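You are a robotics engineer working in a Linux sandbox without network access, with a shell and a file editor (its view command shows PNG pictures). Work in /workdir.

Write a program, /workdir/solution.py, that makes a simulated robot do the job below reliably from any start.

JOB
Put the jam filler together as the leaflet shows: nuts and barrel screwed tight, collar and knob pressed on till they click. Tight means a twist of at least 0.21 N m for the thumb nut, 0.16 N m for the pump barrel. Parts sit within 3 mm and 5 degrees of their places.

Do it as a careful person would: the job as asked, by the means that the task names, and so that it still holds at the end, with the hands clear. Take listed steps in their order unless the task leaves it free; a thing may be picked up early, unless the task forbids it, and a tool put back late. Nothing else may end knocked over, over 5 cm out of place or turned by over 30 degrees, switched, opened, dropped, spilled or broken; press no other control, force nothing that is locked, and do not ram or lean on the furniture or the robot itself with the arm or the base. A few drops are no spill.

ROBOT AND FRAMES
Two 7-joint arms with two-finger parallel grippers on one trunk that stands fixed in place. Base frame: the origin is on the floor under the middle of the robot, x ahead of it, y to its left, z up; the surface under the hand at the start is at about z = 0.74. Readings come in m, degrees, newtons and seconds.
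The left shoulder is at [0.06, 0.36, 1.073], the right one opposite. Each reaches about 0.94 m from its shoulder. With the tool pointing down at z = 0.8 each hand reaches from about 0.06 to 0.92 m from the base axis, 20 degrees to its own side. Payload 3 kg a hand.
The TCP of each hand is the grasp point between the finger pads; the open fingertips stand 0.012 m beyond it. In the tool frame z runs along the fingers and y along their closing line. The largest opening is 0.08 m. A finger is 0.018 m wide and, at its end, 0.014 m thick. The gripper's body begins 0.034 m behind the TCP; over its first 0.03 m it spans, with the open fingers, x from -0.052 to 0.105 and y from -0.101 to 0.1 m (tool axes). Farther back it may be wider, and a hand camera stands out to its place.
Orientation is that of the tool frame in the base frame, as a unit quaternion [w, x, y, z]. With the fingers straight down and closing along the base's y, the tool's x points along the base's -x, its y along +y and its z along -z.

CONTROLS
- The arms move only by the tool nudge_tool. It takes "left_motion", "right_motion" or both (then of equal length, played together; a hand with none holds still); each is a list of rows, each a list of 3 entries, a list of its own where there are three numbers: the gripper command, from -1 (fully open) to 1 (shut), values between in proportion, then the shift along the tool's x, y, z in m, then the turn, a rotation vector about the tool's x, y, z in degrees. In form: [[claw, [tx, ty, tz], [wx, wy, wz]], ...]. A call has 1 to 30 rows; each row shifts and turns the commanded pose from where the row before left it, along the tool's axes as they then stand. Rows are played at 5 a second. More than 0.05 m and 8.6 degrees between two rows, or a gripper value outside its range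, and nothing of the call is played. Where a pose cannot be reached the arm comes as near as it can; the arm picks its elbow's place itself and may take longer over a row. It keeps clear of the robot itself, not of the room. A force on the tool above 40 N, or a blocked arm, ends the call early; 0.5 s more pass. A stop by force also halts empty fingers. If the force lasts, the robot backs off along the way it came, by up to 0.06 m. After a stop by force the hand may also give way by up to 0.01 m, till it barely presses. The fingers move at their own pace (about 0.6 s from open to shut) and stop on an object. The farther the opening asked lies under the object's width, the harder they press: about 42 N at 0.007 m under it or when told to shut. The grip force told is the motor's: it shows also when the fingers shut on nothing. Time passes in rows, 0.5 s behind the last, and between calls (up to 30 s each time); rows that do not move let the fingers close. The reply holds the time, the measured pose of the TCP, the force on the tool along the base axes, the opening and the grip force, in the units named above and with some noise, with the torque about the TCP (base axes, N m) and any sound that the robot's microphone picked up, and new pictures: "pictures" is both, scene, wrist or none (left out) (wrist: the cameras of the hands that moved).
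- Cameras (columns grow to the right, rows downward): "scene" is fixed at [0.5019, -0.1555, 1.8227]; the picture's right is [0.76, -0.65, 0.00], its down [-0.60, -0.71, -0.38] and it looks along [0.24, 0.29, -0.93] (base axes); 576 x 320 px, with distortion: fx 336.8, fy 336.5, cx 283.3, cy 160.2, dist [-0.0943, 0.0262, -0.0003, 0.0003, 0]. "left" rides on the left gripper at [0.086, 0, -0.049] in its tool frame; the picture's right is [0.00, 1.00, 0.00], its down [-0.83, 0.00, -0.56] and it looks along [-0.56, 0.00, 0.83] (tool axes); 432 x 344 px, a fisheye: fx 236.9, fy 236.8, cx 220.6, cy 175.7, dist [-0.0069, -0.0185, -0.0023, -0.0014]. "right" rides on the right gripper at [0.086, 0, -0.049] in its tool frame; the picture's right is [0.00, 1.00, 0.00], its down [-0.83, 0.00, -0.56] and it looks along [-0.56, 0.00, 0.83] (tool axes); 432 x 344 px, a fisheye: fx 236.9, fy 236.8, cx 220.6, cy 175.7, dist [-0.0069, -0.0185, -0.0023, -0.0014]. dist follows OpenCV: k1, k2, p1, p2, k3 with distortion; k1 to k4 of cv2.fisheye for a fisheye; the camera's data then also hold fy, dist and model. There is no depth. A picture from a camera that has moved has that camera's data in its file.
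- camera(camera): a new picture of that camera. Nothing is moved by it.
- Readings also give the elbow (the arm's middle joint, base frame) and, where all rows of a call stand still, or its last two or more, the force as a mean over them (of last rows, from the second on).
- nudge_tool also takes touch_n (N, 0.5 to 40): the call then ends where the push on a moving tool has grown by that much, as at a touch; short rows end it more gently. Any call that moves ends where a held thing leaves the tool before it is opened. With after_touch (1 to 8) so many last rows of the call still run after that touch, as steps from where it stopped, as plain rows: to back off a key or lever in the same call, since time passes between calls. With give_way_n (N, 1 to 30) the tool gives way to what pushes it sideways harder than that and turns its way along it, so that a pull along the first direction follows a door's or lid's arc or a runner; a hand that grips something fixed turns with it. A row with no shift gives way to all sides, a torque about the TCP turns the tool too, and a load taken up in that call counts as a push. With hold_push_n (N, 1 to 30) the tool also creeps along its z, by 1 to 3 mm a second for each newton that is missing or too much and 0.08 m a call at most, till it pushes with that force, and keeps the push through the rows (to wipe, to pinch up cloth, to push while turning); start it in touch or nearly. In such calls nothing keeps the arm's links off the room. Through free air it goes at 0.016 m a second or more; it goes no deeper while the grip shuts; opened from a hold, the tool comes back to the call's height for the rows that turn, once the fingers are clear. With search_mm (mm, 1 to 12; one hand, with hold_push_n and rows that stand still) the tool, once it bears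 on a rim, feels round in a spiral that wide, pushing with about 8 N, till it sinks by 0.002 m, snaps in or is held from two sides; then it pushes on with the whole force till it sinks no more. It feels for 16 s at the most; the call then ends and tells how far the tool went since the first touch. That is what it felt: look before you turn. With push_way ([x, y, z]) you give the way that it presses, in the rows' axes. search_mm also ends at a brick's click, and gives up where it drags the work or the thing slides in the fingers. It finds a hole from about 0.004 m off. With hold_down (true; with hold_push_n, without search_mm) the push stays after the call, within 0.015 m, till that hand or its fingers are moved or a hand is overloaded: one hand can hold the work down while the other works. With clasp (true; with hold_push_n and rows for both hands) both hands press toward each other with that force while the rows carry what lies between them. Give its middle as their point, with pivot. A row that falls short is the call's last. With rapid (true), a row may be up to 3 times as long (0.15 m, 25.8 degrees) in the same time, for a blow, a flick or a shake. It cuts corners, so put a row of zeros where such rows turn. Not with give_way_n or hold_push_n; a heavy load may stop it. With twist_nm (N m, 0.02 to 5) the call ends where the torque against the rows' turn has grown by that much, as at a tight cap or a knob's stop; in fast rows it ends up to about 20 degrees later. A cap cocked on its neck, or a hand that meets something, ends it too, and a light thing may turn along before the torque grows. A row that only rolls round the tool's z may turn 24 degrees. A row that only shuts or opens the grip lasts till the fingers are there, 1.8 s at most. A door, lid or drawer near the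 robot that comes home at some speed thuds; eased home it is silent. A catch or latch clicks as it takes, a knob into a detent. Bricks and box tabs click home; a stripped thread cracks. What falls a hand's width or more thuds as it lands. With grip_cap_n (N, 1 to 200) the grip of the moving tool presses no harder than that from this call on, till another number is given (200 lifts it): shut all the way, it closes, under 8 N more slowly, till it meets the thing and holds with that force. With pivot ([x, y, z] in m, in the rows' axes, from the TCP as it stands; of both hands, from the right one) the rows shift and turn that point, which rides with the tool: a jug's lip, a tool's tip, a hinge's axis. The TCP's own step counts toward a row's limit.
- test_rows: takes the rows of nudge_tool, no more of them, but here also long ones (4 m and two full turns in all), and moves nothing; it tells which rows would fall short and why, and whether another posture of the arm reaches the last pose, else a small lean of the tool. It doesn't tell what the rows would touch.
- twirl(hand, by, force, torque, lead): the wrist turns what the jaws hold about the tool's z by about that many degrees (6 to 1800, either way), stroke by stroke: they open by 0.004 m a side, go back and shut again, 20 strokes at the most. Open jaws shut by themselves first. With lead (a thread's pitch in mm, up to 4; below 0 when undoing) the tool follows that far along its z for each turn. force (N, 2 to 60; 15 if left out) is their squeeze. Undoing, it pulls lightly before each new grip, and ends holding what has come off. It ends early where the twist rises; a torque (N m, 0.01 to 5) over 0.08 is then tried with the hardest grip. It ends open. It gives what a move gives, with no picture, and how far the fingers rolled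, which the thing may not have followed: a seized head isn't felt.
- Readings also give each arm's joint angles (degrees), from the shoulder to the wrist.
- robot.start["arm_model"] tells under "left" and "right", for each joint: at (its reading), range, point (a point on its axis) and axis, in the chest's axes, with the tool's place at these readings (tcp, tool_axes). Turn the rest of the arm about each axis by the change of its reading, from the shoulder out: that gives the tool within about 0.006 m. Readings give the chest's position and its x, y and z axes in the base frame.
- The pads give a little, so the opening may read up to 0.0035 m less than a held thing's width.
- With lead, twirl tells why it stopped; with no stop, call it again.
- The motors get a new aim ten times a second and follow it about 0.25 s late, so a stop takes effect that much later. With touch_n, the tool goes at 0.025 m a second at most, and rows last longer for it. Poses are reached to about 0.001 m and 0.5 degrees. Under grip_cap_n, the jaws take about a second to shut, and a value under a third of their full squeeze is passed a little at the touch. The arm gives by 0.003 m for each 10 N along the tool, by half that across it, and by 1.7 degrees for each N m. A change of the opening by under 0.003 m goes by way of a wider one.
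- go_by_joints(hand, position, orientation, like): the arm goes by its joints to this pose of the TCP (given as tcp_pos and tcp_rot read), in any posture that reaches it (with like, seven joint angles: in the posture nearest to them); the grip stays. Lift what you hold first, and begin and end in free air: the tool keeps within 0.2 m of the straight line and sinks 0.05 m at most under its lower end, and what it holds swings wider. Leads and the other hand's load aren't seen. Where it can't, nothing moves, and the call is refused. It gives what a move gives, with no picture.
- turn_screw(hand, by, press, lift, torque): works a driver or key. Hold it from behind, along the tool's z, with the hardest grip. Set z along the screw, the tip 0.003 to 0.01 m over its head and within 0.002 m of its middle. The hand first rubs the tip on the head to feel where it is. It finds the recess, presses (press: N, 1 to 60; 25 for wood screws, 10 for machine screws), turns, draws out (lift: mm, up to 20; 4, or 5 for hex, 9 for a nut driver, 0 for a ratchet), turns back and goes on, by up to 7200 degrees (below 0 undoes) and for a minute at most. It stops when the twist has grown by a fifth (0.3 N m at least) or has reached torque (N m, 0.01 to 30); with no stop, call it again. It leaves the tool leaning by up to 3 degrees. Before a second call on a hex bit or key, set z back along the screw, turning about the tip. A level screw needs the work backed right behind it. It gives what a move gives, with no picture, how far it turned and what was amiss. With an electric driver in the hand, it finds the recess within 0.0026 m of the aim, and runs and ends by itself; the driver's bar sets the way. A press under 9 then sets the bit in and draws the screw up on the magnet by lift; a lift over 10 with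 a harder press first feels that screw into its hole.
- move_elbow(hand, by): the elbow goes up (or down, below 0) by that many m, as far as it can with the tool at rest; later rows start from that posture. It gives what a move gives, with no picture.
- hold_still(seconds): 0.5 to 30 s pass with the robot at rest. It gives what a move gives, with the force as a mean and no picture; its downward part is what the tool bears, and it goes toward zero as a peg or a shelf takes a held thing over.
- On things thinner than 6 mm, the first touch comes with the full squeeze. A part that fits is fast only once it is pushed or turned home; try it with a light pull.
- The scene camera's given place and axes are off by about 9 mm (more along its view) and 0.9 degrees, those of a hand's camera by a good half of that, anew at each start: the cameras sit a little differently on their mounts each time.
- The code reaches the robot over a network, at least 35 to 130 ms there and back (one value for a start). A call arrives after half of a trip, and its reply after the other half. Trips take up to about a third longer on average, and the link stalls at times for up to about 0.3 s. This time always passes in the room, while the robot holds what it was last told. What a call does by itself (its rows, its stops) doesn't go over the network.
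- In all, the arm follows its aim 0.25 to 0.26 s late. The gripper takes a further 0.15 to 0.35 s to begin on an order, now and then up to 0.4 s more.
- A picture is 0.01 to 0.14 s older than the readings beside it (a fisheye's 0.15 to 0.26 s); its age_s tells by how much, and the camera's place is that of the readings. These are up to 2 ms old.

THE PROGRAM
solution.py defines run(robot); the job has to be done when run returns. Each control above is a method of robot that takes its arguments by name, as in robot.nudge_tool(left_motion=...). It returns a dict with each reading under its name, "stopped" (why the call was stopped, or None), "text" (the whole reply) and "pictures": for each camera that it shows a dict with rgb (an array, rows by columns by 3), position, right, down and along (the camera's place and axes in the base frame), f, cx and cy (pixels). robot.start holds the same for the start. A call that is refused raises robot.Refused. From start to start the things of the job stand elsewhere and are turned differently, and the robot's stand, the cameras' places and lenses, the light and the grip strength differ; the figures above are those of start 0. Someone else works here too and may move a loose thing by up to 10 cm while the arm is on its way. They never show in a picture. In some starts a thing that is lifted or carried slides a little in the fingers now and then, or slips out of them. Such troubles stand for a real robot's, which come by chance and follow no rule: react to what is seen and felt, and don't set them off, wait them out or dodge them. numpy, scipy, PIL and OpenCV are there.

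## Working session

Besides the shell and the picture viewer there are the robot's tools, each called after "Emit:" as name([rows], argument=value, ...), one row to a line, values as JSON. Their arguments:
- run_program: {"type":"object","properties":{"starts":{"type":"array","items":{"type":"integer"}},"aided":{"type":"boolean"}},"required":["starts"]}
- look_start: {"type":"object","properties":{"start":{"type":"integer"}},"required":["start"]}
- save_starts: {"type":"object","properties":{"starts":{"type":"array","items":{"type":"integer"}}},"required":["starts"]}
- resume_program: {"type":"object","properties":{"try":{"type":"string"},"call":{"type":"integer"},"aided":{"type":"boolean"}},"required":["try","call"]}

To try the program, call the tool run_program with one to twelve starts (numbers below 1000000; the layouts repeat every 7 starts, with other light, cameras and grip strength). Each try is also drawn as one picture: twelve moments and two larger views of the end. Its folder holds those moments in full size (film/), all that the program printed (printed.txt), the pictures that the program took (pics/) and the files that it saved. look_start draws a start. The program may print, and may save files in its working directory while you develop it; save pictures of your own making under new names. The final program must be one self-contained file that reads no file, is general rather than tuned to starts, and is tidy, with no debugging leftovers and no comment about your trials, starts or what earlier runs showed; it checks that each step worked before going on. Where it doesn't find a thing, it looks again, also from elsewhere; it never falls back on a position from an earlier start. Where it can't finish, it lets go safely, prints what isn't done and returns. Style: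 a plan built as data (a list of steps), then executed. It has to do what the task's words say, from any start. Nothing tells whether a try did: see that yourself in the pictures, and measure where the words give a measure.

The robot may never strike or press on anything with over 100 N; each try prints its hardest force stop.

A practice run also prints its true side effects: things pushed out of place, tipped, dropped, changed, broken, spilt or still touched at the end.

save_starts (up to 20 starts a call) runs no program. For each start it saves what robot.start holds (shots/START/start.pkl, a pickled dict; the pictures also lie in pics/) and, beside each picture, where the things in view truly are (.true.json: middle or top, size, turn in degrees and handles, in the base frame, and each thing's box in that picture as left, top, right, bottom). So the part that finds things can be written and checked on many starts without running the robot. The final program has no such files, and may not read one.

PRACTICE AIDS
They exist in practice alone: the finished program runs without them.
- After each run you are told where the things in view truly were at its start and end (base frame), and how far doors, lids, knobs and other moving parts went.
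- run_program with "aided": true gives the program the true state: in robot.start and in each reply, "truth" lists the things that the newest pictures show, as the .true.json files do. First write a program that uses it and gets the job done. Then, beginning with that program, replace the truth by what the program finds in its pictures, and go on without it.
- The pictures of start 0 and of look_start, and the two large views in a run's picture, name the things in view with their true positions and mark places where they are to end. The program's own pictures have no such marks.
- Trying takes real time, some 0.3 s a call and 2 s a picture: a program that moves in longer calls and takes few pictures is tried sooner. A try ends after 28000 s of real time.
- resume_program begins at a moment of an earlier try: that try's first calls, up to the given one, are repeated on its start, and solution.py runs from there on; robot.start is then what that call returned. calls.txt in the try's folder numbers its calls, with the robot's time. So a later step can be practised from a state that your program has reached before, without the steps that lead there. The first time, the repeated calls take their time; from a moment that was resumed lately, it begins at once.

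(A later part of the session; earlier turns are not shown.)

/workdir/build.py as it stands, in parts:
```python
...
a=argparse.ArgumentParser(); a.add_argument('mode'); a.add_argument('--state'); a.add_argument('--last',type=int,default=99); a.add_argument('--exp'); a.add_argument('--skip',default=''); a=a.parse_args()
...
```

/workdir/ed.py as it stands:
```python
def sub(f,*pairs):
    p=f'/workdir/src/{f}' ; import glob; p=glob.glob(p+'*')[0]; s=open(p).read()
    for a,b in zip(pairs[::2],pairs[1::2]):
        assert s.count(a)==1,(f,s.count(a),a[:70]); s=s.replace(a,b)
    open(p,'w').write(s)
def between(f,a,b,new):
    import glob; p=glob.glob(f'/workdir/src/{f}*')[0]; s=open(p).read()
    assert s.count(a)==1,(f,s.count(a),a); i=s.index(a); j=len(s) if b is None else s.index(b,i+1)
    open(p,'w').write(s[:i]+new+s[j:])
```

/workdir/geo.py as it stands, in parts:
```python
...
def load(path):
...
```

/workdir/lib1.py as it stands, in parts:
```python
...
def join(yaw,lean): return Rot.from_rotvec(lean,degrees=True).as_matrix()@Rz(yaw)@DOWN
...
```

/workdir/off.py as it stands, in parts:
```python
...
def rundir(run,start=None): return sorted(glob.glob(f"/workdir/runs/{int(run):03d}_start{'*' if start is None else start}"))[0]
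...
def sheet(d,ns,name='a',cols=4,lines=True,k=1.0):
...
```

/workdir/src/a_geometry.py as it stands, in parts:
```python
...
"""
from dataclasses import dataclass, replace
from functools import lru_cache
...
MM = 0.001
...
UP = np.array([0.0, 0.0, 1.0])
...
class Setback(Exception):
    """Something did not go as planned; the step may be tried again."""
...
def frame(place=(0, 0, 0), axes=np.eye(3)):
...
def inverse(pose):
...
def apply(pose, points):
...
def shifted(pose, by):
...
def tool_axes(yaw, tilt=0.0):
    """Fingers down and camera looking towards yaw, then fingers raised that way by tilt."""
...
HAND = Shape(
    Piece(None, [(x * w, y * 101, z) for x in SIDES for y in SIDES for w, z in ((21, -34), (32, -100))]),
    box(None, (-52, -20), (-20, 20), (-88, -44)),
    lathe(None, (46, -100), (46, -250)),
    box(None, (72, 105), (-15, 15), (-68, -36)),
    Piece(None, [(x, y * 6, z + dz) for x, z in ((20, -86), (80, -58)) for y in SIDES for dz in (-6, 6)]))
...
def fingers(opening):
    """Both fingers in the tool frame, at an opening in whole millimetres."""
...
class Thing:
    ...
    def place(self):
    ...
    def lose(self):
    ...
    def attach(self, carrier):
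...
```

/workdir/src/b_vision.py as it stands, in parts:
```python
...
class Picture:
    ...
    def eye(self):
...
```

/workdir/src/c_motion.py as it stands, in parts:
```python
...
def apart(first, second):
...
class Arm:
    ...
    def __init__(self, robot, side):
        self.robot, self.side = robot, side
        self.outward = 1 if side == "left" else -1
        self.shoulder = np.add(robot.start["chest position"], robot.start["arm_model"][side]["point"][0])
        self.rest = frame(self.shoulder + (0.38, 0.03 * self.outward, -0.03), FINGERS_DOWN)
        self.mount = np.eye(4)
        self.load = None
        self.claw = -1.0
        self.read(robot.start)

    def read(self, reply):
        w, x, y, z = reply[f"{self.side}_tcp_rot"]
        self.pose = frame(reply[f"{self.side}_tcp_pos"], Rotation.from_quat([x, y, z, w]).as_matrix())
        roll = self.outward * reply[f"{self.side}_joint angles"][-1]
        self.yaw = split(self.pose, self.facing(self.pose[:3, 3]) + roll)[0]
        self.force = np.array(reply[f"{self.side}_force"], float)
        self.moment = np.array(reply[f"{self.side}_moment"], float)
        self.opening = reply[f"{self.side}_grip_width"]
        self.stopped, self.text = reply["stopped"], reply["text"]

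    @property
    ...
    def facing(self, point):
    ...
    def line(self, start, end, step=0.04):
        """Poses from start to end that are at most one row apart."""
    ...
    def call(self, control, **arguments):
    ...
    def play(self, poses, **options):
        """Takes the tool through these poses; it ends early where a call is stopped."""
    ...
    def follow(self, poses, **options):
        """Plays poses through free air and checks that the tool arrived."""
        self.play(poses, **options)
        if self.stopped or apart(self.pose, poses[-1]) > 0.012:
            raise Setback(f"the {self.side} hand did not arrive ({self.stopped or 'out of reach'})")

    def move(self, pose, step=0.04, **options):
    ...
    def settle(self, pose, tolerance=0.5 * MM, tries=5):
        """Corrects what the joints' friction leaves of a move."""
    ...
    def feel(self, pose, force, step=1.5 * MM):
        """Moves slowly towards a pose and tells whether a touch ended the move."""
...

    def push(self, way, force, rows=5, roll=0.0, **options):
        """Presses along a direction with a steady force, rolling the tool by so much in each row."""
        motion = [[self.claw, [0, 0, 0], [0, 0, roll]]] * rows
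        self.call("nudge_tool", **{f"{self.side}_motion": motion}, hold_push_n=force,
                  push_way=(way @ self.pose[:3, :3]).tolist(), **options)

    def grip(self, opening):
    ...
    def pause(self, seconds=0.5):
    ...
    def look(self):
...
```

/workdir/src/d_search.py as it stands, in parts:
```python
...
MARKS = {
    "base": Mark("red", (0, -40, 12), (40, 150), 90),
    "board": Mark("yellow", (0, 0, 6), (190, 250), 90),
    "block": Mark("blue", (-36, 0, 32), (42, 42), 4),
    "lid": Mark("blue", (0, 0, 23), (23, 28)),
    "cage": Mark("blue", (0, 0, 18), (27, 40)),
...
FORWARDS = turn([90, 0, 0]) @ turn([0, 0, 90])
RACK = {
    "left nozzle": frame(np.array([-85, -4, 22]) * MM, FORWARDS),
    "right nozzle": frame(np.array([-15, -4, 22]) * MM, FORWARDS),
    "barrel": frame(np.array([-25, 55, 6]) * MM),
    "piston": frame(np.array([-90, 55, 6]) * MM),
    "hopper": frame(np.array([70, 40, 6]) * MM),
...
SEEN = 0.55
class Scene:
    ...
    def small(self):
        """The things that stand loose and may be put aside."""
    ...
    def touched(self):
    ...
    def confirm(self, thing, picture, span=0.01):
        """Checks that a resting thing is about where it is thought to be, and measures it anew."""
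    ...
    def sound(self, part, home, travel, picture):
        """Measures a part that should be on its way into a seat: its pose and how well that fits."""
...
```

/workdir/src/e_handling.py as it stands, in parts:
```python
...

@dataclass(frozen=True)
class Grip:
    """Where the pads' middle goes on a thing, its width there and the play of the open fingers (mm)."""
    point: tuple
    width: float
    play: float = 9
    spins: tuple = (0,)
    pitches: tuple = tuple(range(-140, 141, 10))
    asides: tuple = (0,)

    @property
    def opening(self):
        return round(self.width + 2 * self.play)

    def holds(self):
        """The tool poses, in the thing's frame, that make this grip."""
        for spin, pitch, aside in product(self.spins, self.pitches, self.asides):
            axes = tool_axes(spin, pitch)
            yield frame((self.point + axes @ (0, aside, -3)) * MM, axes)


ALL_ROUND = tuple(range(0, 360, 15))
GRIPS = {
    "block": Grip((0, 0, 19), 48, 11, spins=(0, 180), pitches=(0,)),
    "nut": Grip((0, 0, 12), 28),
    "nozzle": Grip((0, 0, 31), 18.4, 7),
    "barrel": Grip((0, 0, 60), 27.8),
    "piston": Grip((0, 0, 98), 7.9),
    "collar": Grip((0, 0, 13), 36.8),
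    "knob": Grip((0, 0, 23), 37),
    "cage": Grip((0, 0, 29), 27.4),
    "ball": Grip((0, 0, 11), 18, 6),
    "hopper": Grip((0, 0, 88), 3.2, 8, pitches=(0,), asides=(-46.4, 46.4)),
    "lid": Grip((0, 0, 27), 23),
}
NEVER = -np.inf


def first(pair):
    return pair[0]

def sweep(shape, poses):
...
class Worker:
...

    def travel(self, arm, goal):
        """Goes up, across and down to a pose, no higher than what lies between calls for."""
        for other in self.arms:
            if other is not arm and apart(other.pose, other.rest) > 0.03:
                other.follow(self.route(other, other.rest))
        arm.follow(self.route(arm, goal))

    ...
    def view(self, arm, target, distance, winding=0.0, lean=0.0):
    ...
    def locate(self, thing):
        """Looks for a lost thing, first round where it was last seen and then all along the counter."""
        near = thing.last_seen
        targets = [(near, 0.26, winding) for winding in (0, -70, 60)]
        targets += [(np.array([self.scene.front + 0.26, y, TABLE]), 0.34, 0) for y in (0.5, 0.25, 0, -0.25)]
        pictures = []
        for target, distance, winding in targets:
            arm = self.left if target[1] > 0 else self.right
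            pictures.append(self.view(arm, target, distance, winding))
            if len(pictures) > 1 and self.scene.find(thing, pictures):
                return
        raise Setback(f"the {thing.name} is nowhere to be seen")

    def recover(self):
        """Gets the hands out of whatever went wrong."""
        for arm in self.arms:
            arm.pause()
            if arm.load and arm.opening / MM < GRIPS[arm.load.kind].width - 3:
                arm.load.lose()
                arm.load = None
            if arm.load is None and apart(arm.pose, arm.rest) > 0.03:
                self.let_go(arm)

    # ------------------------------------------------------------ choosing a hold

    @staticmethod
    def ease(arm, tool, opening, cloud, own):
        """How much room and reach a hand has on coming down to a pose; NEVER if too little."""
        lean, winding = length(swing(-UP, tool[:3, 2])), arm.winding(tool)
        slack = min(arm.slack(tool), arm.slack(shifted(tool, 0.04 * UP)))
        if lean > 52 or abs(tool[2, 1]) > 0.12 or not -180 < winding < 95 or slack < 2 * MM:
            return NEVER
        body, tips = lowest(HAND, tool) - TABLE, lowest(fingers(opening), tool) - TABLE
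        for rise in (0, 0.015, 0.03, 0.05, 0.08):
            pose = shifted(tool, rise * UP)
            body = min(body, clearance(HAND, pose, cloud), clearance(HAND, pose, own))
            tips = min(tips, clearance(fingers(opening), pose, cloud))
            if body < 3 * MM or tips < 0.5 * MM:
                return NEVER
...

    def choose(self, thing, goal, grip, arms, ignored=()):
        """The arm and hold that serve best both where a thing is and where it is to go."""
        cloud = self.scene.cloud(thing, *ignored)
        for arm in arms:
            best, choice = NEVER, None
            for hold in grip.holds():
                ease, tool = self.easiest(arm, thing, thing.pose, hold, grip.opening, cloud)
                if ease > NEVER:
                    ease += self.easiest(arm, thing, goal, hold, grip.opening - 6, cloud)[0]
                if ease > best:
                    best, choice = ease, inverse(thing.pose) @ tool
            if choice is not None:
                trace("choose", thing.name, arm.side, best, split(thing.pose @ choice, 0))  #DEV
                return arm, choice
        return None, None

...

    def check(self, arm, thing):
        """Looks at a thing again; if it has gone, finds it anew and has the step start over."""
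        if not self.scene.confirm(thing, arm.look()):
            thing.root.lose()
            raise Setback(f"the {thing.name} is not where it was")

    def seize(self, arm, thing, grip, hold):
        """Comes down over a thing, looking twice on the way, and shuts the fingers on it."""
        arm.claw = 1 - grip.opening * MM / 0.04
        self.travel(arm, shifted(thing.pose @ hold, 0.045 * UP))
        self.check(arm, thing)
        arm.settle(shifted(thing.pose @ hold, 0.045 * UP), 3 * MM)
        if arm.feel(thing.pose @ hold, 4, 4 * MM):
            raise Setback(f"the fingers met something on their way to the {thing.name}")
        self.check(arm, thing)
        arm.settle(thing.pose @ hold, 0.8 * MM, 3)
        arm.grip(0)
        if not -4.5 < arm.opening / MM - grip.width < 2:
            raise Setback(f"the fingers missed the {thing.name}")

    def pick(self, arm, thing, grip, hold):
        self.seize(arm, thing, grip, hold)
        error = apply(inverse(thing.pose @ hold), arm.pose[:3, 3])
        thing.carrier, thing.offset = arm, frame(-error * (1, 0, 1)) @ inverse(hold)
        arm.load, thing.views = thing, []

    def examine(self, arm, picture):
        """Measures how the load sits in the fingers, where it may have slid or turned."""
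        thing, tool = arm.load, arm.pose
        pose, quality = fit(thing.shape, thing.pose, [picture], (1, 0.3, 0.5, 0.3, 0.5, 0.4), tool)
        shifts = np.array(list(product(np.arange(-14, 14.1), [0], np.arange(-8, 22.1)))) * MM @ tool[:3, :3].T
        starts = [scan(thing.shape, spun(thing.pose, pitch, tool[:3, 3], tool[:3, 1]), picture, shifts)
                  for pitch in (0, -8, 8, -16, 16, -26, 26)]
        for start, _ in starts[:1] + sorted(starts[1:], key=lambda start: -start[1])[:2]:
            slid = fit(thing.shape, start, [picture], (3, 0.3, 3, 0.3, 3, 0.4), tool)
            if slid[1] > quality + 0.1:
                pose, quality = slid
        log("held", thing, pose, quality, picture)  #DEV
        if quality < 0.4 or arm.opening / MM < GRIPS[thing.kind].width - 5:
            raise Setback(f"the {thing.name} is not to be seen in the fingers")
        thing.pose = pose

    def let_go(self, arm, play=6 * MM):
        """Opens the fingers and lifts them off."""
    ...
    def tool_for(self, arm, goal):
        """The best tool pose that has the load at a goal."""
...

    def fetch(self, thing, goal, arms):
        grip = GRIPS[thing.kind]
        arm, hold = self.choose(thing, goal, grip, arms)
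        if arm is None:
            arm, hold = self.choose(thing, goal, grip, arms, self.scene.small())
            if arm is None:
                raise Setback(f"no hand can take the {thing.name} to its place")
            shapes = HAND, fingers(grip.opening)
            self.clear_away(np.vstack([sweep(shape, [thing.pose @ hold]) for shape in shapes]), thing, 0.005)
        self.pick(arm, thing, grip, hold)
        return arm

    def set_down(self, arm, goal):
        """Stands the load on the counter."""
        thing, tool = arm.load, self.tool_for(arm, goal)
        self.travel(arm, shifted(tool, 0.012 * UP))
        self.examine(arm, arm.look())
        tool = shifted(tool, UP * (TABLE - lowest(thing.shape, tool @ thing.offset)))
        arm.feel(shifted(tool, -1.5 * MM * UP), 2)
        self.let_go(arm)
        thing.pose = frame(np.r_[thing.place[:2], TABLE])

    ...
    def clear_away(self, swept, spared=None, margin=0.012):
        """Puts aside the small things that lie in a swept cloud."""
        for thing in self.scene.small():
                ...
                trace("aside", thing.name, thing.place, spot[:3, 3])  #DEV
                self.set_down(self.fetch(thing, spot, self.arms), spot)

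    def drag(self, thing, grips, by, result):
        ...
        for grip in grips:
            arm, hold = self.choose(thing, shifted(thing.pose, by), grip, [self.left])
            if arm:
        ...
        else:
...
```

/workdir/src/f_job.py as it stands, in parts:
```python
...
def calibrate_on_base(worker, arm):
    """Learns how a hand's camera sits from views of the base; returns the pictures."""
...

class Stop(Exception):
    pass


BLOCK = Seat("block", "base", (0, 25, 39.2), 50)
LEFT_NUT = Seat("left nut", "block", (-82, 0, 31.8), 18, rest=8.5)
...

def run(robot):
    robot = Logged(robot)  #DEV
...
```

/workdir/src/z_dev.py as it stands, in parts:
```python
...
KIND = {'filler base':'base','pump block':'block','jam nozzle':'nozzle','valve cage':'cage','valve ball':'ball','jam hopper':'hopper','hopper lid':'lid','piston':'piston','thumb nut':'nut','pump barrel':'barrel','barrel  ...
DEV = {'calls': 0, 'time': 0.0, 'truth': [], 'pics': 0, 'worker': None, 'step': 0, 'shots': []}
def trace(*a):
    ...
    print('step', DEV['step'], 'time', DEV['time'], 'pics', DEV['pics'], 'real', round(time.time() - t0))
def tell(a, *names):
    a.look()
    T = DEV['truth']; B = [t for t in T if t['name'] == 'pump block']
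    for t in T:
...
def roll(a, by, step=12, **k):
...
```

```bash
cd /workdir && V=1 W=190 ./lg 18 3 '=====.14' | head -16; echo ...;  V=1 W=190 ./lg 18 3 '628.8.pulled' | head -8; echo ...; V=1 W=190 ./lg 18 3 '=====.15' | sed -n '14,32p'; python3 - <<'EOF'
from off import *
sheet(rundir(18,3),[55,56,57,70,71,72,73,88],cols=4,k=1.0)
EOF
```

```text
 569.7 ===== 14 collar
 571.0 MARK 14 call 257
 571.0 choose collar left 35.154 (-34.18)
 577.8 #258 r 18 [ 440. -389.4 1043.9] y-0.1 t0.1 F 0.3 0.1 0.7 M 0.01 -0.02 0.0 w 19.2 0.1
 582.2 #259 l 16 [587.2 -2.5 801.2] y-34.0 t10.0 F -0.3 0.3 0.1 M -0.04 0.0 0.02 w 55.1 0.1
 583.3 confirm collar q 0.93 pic 56 [587.1 -3.1 740. ] yaw 55.9 d [-0.1 -0.6 0. ] err [-0.9 -0.1 -0. ] tyaw -99.0 ttilt 0
 586.9 #262 l 12 {touch_n: 4} [587. -2.3 753.9] y-34.0 t10.0 F -0.1 1.2 0.3 M -0.03 0.03 0.0 w 55.1 0.3 TOUCH12
 586.9 SETBACK the fingers met something on their way to the collar
 589.0 #264 l 1 [586.9 -2.2 753.9] y-34.0 t10.0 F -0.8 0.1 -0.8 M 0.01 0.0 0.0 w 67.1 0.1
 590.4 #265 l 4 [587.2 -2.5 793.8] y-34.0 t10.0 F 0.3 0.8 0.1 M 0.01 -0.03 0.01 w 67.1 0.2
 591.5 choose collar left 35.151 (-34.07)
 595.5 #267 l 3 [588. -2.8 801. ] y-34.6 t10.1 F 0.8 -0.6 -0.1 M -0.02 0.03 0.0 w 55.4 0.0
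 596.7 confirm collar q 0.92 pic 57 [587.1 -3.1 740. ] yaw 55.7 d [0. 0. 0.] err [-0.9 -0.1 -0. ] tyaw -99.0 ttilt 0
 599.9 #270 l 12 {touch_n: 4} [586.6 -4.6 755. ] y-34.0 t9.9 F 0.0 -0.2 0.4 M 0.0 0.01 0.01 w 55.4 0.0
 601.0 confirm collar q 0.91 pic 58 [587. -3.1 740. ] yaw 56.2 d [-0.1 0.1 0. ] err [-1. -0.1 -0. ] tyaw -99.0 ttilt 0
 602.0 #273 l 1 [586.9 -3.1 755.7] y-34.0 t9.9 F 0.0 -0.5 -0.6 M 0.01 0.0 -0.04 w 55.4 0.1
...
 628.8 pulled [ 0.6475 -0.1788 -0.6643]
 632.4 #288 l 15 {hp: 20} [722.8 161.6 875.6] y-21.9 t9.1 F -5.0 4.5 19.2 M -0.01 0.08 0.07 w 36.1 26.5
 632.4 pushed [ 1.2234 1.2622 -1.3651]
 635.0 #289 l 1 [722.7 161.7 875.6] y-21.9 t9.1 F -0.1 -0.7 0.3 M -0.01 -0.02 -0.03 w 48.4 0.2
 636.4 #290 l 4 [722.9 160.5 903.1] y-21.7 t9.5 F 0.1 -0.4 -0.4 M 0.01 -0.01 -0.02 w 48.4 0.1
 636.4 SETBACK the left hand did not arrive (out of reach)
 638.7 #292 l 1 [723.8 160.7 903.1] y-21.9 t9.6 F 0.4 0.5 0.2 M -0.02 0.01 0.01 w 60.3 0.0
 640.1 #293 l 4 [720.8 160.6 944.4] y-21.9 t9.6 F -0.4 0.2 0.6 M -0.01 -0.01 0.07 w 60.3 0.0
...
 717.0 #338 l 13 {touch_n: 4} [720.1 160.7 920. ] y-22.0 t0.7 F 0.8 -0.1 1.7 M 0.02 -0.05 -0.01 w 36.6 26.9
 717.0 felt [ 0.2105 -1.8346 -1.1449]
 718.0 TRUE pump knob [0.721, 0.161, 0.911] -83.0 1 [0.895, 0.927] [ 36.7 -1.8 131. ]
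 721.8 #341 l 15 {hp: 20} [722.4 161.2 918.6] y-22.0 t0.5 F -1.1 2.4 19.3 M 0.08 0.01 0.02 w 36.6 26.2 heard: snap
 721.8 pushed [ 0.7801 0.6786 -2.5689]
 722.9 TRUE pump knob [0.723, 0.161, 0.909] -83.0 1 [0.894, 0.925] [ 37.5 0.1 129. ]
 725.3 #344 l 8 {hp: 2} [720.9 161.2 927.1] y-22.1 t0.7 F 0.1 0.5 -1.1 M -0.01 -0.02 0.03 w 36.6 26.7
 725.3 pulled [ 0.08 -0.8599 5.9499]
 729.0 #345 l 15 {hp: 20} [722.2 160.9 918.5] y-22.0 t0.4 F -4.7 2.8 19.0 M 0.02 0.11 0.0 w 36.6 27.0
 729.0 pushed [ 1.0481 0.3907 -2.6696]
 731.0 #346 l 1 [721.9 161. 918.9] y-22.0 t0.4 F -0.6 0.2 0.4 M -0.02 -0.02 -0.01 w 48.2 0.1
 732.4 #347 l 4 [722.4 160.9 946.6] y-22.0 t0.5 F -0.3 0.8 0.2 M 0.04 -0.02 0.01 w 48.2 0.1
 732.4 SETBACK the left hand did not arrive (out of reach)
 734.9 #349 l 1 [722.4 160.8 946.4] y-22.0 t0.6 F 0.3 0.7 0.1 M 0.0 0.01 0.0 w 60.4 0.2
 736.3 #350 l 4 [721.1 160.3 986.7] y-22.0 t0.6 F -0.3 -0.3 0.0 M -0.02 0.03 -0.04 w 60.4 0.1
 737.4 choose knob left 49.732 (-22.01)
 741.2 #352 l 3 [719.4 161.7 963.1] y-22.0 t0.9 F 0.1 -1.0 -0.6 M -0.01 -0.01 -0.01 w 55.4 0.2
 742.3 confirm knob q 0.95 pic 74 [720.1 162.3 893.8] yaw 22.8 lean [ 0.1 -0.7] d [-1.3 1. 0. ] err [-1.1 0.3 -0.8] tyaw -83.0 ttilt 0
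 745.3 #355 l 11 {touch_n: 4} [720.3 160.9 919.1] y-22.0 t0.5 F 0.2 0.6 0.4 M -0.04 -0.02 0.04 w 55.4 0.0
```

View /workdir/tmp/a.png

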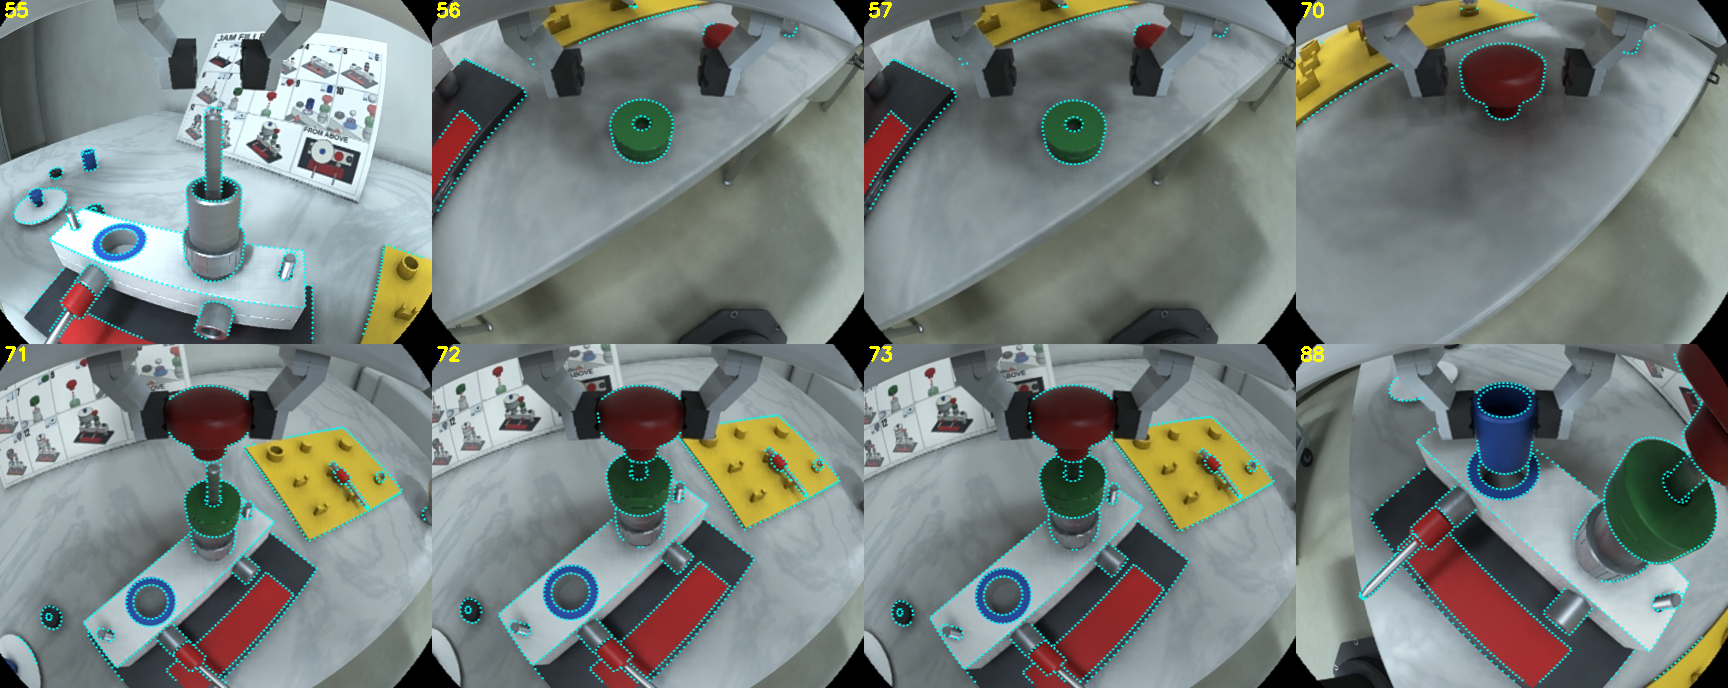

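```bash
cd /workdir && grep -h 'heard' runs/018_start*/log.txt | sed 's/.* w [0-9.]* [0-9.]* //' | cut -c1-200 | sort | uniq -c | sort -rn | head; grep -h 'heard' runs/01[2-5]_start*/log.txt | cut -c1-300; grep -h 'left the tool' runs/01[2-5]_start*/log.txt | cut -c1-300
python3 - <<'EOF'
from ed import *
sub('a_','''from dataclasses import dataclass, replace''','''import re
from dataclasses import dataclass, replace''')
sub('c_','''        self.claw = -1.0
''','''        self.claw = -1.0
        self.heard = []
''','''        self.stopped, self.text = reply["stopped"], reply["text"]
''','''        self.stopped = reply["stopped"]
        self.heard += re.findall(r"\\w+", " ".join(re.findall(r"heard: (.*)", reply["text"])))
''','''        self.play(poses, **options)
        if self.stopped or apart(self.pose, poses[-1]) > 0.012:''','''        self.play(poses, **options)
        if not self.stopped and 0.005 < apart(self.pose, poses[-1]) < 0.025:
            self.play(self.line(self.pose, poses[-1], 0.01), **options)
        if self.stopped or apart(self.pose, poses[-1]) > 0.012:''',
'''    def push(self, way, force, rows=5, roll=0.0, **options):
        """Presses along a direction with a steady force, rolling the tool by so much in each row."""
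        motion = [[self.claw, [0, 0, 0], [0, 0, roll]]] * rows
        self.call("nudge_tool", **{f"{self.side}_motion": motion}, hold_push_n=force,
                  push_way=(way @ self.pose[:3, :3]).tolist(), **options)
''','''    def roll(self, angle, rows, **options):
        """Turns the tool about its own axis, clockwise as seen from the wrist."""
        motion = [[self.claw, [0, 0, 0], [0, 0, angle / rows]]] * rows
        self.call("nudge_tool", **{f"{self.side}_motion": motion}, **options)

    def push(self, way, force, rows=5, **options):
        """Presses along a direction with a steady force."""
        self.roll(0, rows, hold_push_n=force, push_way=(way @ self.pose[:3, :3]).tolist(), **options)
''')
sub('e_','''        if arm.feel(thing.pose @ hold, 4, 4 * MM):
''','''        if arm.feel(thing.pose @ hold, 4, 4 * MM) and apart(arm.pose, thing.pose @ hold) > 3.5 * MM:
''','''        arm.load, thing.views = thing, []''','''        arm.load, thing.views, thing.fitted = thing, [], False''')
between('f_','@dataclass(frozen=True)\nclass Seat','class Stop(','''@dataclass(frozen=True)
class Seat:
    """Where a part belongs on another and how it gets there, in millimetres along its own axis.

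    It meets the other part when it is travel short of its place, and is let go rest short of it.
    """
    part: str
    on: str
    place: tuple
    travel: float
    rest: float = 0
    lying: bool = False
    snaps: bool = False

    def pose(self, scene, short=0.0):
        axes = FORWARDS if self.lying else np.eye(3)
        return scene[self.on].pose @ frame(np.array(self.place) * MM, axes) @ frame(short * MM * UP)


class Fitting:
    """A part in a hand on its way into its seat."""

    def __init__(self, worker, seat):
        self.worker, self.scene, self.seat = worker, worker.scene, seat
        self.part = self.scene[seat.part]
        self.arm = worker.fetch(self.part, lambda: seat.pose(self.scene, seat.rest))
        goal = seat.pose(self.scene, seat.rest)
        self.spin = inverse(goal) @ worker.tool_for(self.arm, goal) @ self.part.offset
        self.arm.heard.clear()

    def tool(self, short):
        """The tool pose that has the part so many millimetres short of its place."""
        return self.seat.pose(self.scene, short) @ self.spin @ inverse(self.part.offset)

    @property
    def error(self):
        """Where the part is, in millimetres, as seen from its place."""
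        return apply(inverse(self.seat.pose(self.scene)), self.part.place) / MM

    @property
    def done(self):
        if self.seat.snaps:
            return [sound for sound in self.arm.heard if sound in ("snap", "pop")][-1:] == ["snap"]
        return self.error[2] < self.seat.rest + 1.8

    def present(self):
        """Holds the part before its seat, with a fresh look at both."""
        arm, base = self.arm, self.scene["base"]
        aside = -0.085 * base.pose[:3, 1] if self.seat.on == "base" else 0
        self.worker.travel(arm, shifted(self.tool(self.seat.travel + 12), aside))
        picture = arm.look()
        self.worker.examine(arm, picture)
        self.worker.check(base, picture)
        self.worker.travel(arm, self.tool(self.seat.travel + 12), 4 * MM)
        arm.settle(self.tool(self.seat.travel + 3), 0.8 * MM, 3)

    def insert(self):
        """Feels the part in, searching round where it catches; draws it back if it will not go."""
        arm, seat = self.arm, self.seat
        way = -seat.pose(self.scene)[:3, 2]
        arm.feel(self.tool(seat.rest - 3), 4)
        trace("felt", self.error)  #DEV
        for _ in range(2):
            self.worker.keep_hold(arm)
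            if self.done:
                break
            if seat.snaps and self.error[2] < 3.5:
                arm.push(way, 18, 12)
            else:
                arm.push(way, 8, search_mm=3)
            trace("searched", self.error)  #DEV
        self.worker.keep_hold(arm)
        if not self.done:
            arm.move(shifted(arm.pose, way * MM * (self.error[2] - seat.travel - 12)), 4 * MM)
            raise Setback(f"the {self.part.name} does not go in")

    def finish(self):
        self.worker.let_go(self.arm)
        self.part.pose = self.seat.pose(self.scene, self.seat.rest)
        self.part.attach(self.scene[self.seat.on])
        self.part.fitted = True
        self.scene.touched()


def inspect(worker, arm, seat, short):
    """Looks whether a part is in its seat and no more than so far short of its place."""
    scene, part = worker.scene, worker.scene[seat.part]
    picture = arm.look()
    placed = scene.confirm(scene["base"], picture)
    pose, quality = scene.sound(part, seat.pose(scene), seat.travel, picture)
    measured = apply(inverse(seat.pose(scene)), pose[:3, 3])[2] / MM
    trace("short", measured)  #DEV
    tell(arm, part.kind)  #DEV
    if quality < SEEN or not placed:
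        part.lose()
        raise Setback(f"the {part.name} is not in its seat")
    if measured > short + 3:
        part.pose = seat.pose(scene, measured)
        raise Setback(f"the {part.name} is {measured:.0f} mm short of its place")
    part.pose = seat.pose(scene, short)


def put_in(worker, seat):
    begun = worker.scene[seat.part].fitted
    fitting = Fitting(worker, seat)
    if not begun:
        fitting.present()
    fitting.insert()
    fitting.finish()
    inspect(worker, fitting.arm, seat, seat.rest)


def drop_in(worker, seat):
    """Lets a part go in the mouth of its seat, and looks down after it."""
    fitting = Fitting(worker, seat)
    fitting.present()
    fitting.arm.feel(fitting.tool(seat.rest - 3), 2)
    trace("felt", fitting.error)  #DEV
    worker.keep_hold(fitting.arm)
    fitting.finish()
    arm, home = worker.left, seat.pose(worker.scene)
    fitting.part.pose = home
    axes = tool_axes(arm.facing(home[:3, 3]))
    worker.travel(arm, frame(home[:3, 3] + 0.08 * UP - axes @ arm.CAMERA_PLACE * (1, 1, 0), axes))
    try:  #DEV
        inspect(worker, arm, seat, 0)  #DEV
    except Setback:  #DEV
        fitting.part.pose = home; fitting.part.attach(worker.scene[seat.on]); fitting.part.fitted = True  #DEV


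def holds_twist(arm, twist):
    """Turns on by small steps and tells whether the twist, read at rest, gets this high."""
    arm.grip(0)
    arm.pause(1)
    slack = arm.moment[2]
    for _ in range(10):
        arm.roll(0.5, 2)
        arm.pause(1)
        if arm.moment[2] - slack >= twist:
            return True
    return False


def tighten(worker, seat, twist, pitch):
    """Screws a part down until it takes somewhat more than the twist that counts as tight."""
    part = worker.scene[seat.part]
    grip = replace(GRIPS[part.kind], pitches=(0,))
    arm, hold = worker.choose(part, part.pose, grip)
    if arm is None:
        raise Setback(f"no hand can stand over the {part.name}")
    worker.seize(arm, part, grip, hold)
    arm.roll(90, 8, hold_push_n=4)
    for _ in range(5):
        arm.call("twirl", hand=arm.side, by=1440, force=15, torque=twist + 0.09, lead=pitch)
        if arm.stopped and holds_twist(arm, twist + 0.05):
            break
    else:
        raise Setback(f"the {part.name} does not get tight")
    worker.let_go(arm)
    worker.scene.touched()
    inspect(worker, arm, seat, 0)


''')
between('f_','BLOCK = Seat','def run(robot)','''BLOCK = Seat("block", "base", (0, 25, 39.5), 50)
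LEFT_NUT = Seat("left nut", "block", (-82, 0, 31.8), 18, rest=8.5)
RIGHT_NUT = Seat("right nut", "block", (82, 0, 31.8), 18, rest=8.5)
LEFT_NOZZLE = Seat("left nozzle", "block", (-45, -24.5, 15.8), 18, lying=True)
RIGHT_NOZZLE = Seat("right nozzle", "block", (45, -24.5, 15.8), 18, lying=True)
BARREL = Seat("barrel", "block", (36, 0, 14.2), 18, rest=5)
PISTON = Seat("piston", "barrel", (0, 0, 0), 75)
COLLAR = Seat("collar", "barrel", (0, 0, 67), 45, snaps=True)
KNOB = Seat("knob", "piston", (0, 0, 100.3), 12, snaps=True)
CAGE = Seat("cage", "block", (-36, 0, 14.2), 18)
BALL = Seat("ball", "cage", (0, 0, 3), 34, rest=34)
HOPPER = Seat("hopper", "block", (-36, 0, 31.8), 19)
LID = Seat("lid", "hopper", (0, 0, 92.2), 8)

PLAN = [
    ("find the parts", survey),
    ("draw the base within reach", draw_base_in),
    ("calibrate the right camera", lambda worker: calibrate_on_base(worker, worker.right)),
    ("draw the block within reach", draw_block_in),
    ("block onto the studs", put_in, BLOCK),
    ("left thumb nut onto its stud", put_in, LEFT_NUT),
    ("left thumb nut tight", tighten, LEFT_NUT, 0.21, 1.25),
    ("right thumb nut onto its stud", put_in, RIGHT_NUT),
    ("right thumb nut tight", tighten, RIGHT_NUT, 0.21, 1.25),
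    ("left nozzle into its socket", put_in, LEFT_NOZZLE),
    ("right nozzle into its socket", put_in, RIGHT_NOZZLE),
    ("pump barrel into the block", put_in, BARREL),
    ("pump barrel tight", tighten, BARREL, 0.16, 1.5),
    ("piston into the barrel", put_in, PISTON),
    ("collar pressed onto the barrel", put_in, COLLAR),
    ("knob pressed onto the rod", put_in, KNOB),
    ("valve cage into the blue ring", put_in, CAGE),
    ("valve ball into the cage", drop_in, BALL),
    ("hopper over the cage", put_in, HOPPER),
    ("lid onto the hopper", put_in, LID),
]


''')
between('e_','    def fetch(','    def set_down(','''    def fetch(self, thing, goal):
        """Gets a thing into a hand that can take it to a goal, first making room if need be."""
        if thing.carrier in self.arms:
            return thing.carrier
        grip = GRIPS[thing.kind]
        arm, hold = self.choose(thing, goal(), grip)
        if arm is None:
            arm, hold = self.choose(thing, goal(), grip, self.scene.small())
            if arm is None:
                raise Setback(f"no hand can take the {thing.name} to its place")
            shapes = HAND, fingers(grip.opening)
            self.clear_away(np.vstack([sweep(shape, [thing.pose @ hold]) for shape in shapes]), thing, 0.005)
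        self.pick(arm, thing, grip, hold)
        return arm

''')
sub('e_','''    def choose(self, thing, goal, grip, arms, ignored=()):''','''    def choose(self, thing, goal, grip, ignored=()):''',
'''        for arm in arms:
            best, choice''','''        for arm in self.arms[::-1] if thing.name in RACK and not thing.fitted else self.arms:
            best, choice''',
'''self.fetch(thing, spot, self.arms)''','''self.fetch(thing, lambda: spot)''',
'''shifted(thing.pose, by), grip, [self.left])''','''shifted(thing.pose, by), grip)''',
'''    def check(self, arm, thing):
        """Looks at a thing again; if it has gone, finds it anew and has the step start over."""
        if not self.scene.confirm(thing, arm.look()):''','''    def check(self, thing, picture):
        """Measures a resting thing anew; if it has gone, the step has to start over."""
        if not self.scene.confirm(thing, picture):''',
'''        self.check(arm, thing)
        arm.settle(shifted''','''        self.check(thing, arm.look())
        arm.settle(shifted''','''        self.check(arm, thing)
        arm.settle(thing''','''        self.check(thing, arm.look())
        arm.settle(thing''',
'''    def examine(self''','''    @staticmethod
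    def keep_hold(arm):
        if arm.opening / MM < GRIPS[arm.load.kind].width - 5 or arm.opening < MM:
            raise Setback(f"the {arm.load.name} has slipped out of the fingers")

    def examine(self''','''        if quality < 0.4 or arm.opening / MM < GRIPS[thing.kind].width - 5:''','''        self.keep_hold(arm)
        if quality < 0.4:''',
'''    def travel(self, arm, goal):
        """Goes up, across and down to a pose, no higher than what lies between calls for."""
''','''    def travel(self, arm, goal, near=0.0):
        """Goes up, across and down to a pose, no higher than what lies between calls for."""
        if apart(arm.pose, goal) < near:
            return
''','''            if arm.load and arm.opening / MM < GRIPS[arm.load.kind].width - 3:
''','''            if arm.load and (arm.opening / MM < GRIPS[arm.load.kind].width - 3 or arm.opening < MM):
                trace("DROPPED", arm.load.name, arm.load.middle); DEV['lost'] = arm.load.kind  #DEV
''','''            pictures.append(self.view(arm, target, distance, winding))
''','''            pictures.append(self.view(arm, target, distance, winding))
            trace("LOST", [(t['centre'], t['yaw'], t['tilt']) for t in DEV['truth'] if KIND.get(t['name']) == thing.kind])  #DEV
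''','''            if len(pictures) > 1 and self.scene.find''','''            if len(pictures) > 1 and thing.kind in MARKS and self.scene.find''')
sub('z_','''def tell(a, *names):
    a.look()
''','''def tell(a, *names):
''')
EOF
python3 build.py dev
```

```text
      2 heard: snap stopped in row 6 (left hand): the force on the tool changed by as much as was asked; the commanded pose now lies on the row's line, as far along as the tool got
      1 the left tool went since the first touch: [-0.0027, -0.0009, -0.0001] heard: pop
      1 the left tool went since the first touch: [-0.0008, 0.0003, -0.0063] heard: snap stopped in row 5 (left hand): it sank and bears again, or is held from two sides; the commanded pose is now the measure
      1 heard: snap stopped in row 5 (left hand): the force on the tool changed by as much as was asked; the commanded pose now lies on the row's line, as far along as the tool got
      1 heard: snap stopped in row 12 (left hand): the force on the tool changed by as much as was asked; the commanded pose now lies on the row's line, as far along as the tool got
      1 heard: snap stopped in row 11 (left hand): the force on the tool changed by as much as was asked; the commanded pose now lies on the row's line, as far along as the tool got
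      1 heard: snap
      1 heard: pop
  69.5 #27 l 8  [782.4 373.7 767.1] y-0.1 t0.4 F 0.1 0.7 -0.2 M 0.01 -0.03 -0.02 w 0.2 30.0 stopped in row 8 (left hand): the held thing left the tool; the commanded pose is now the measured one
<run_path>.Setback: the left hand did not arrive (stopped in row 8 (left hand): the held thing left the tool; the commanded pose is now the measured one)
```

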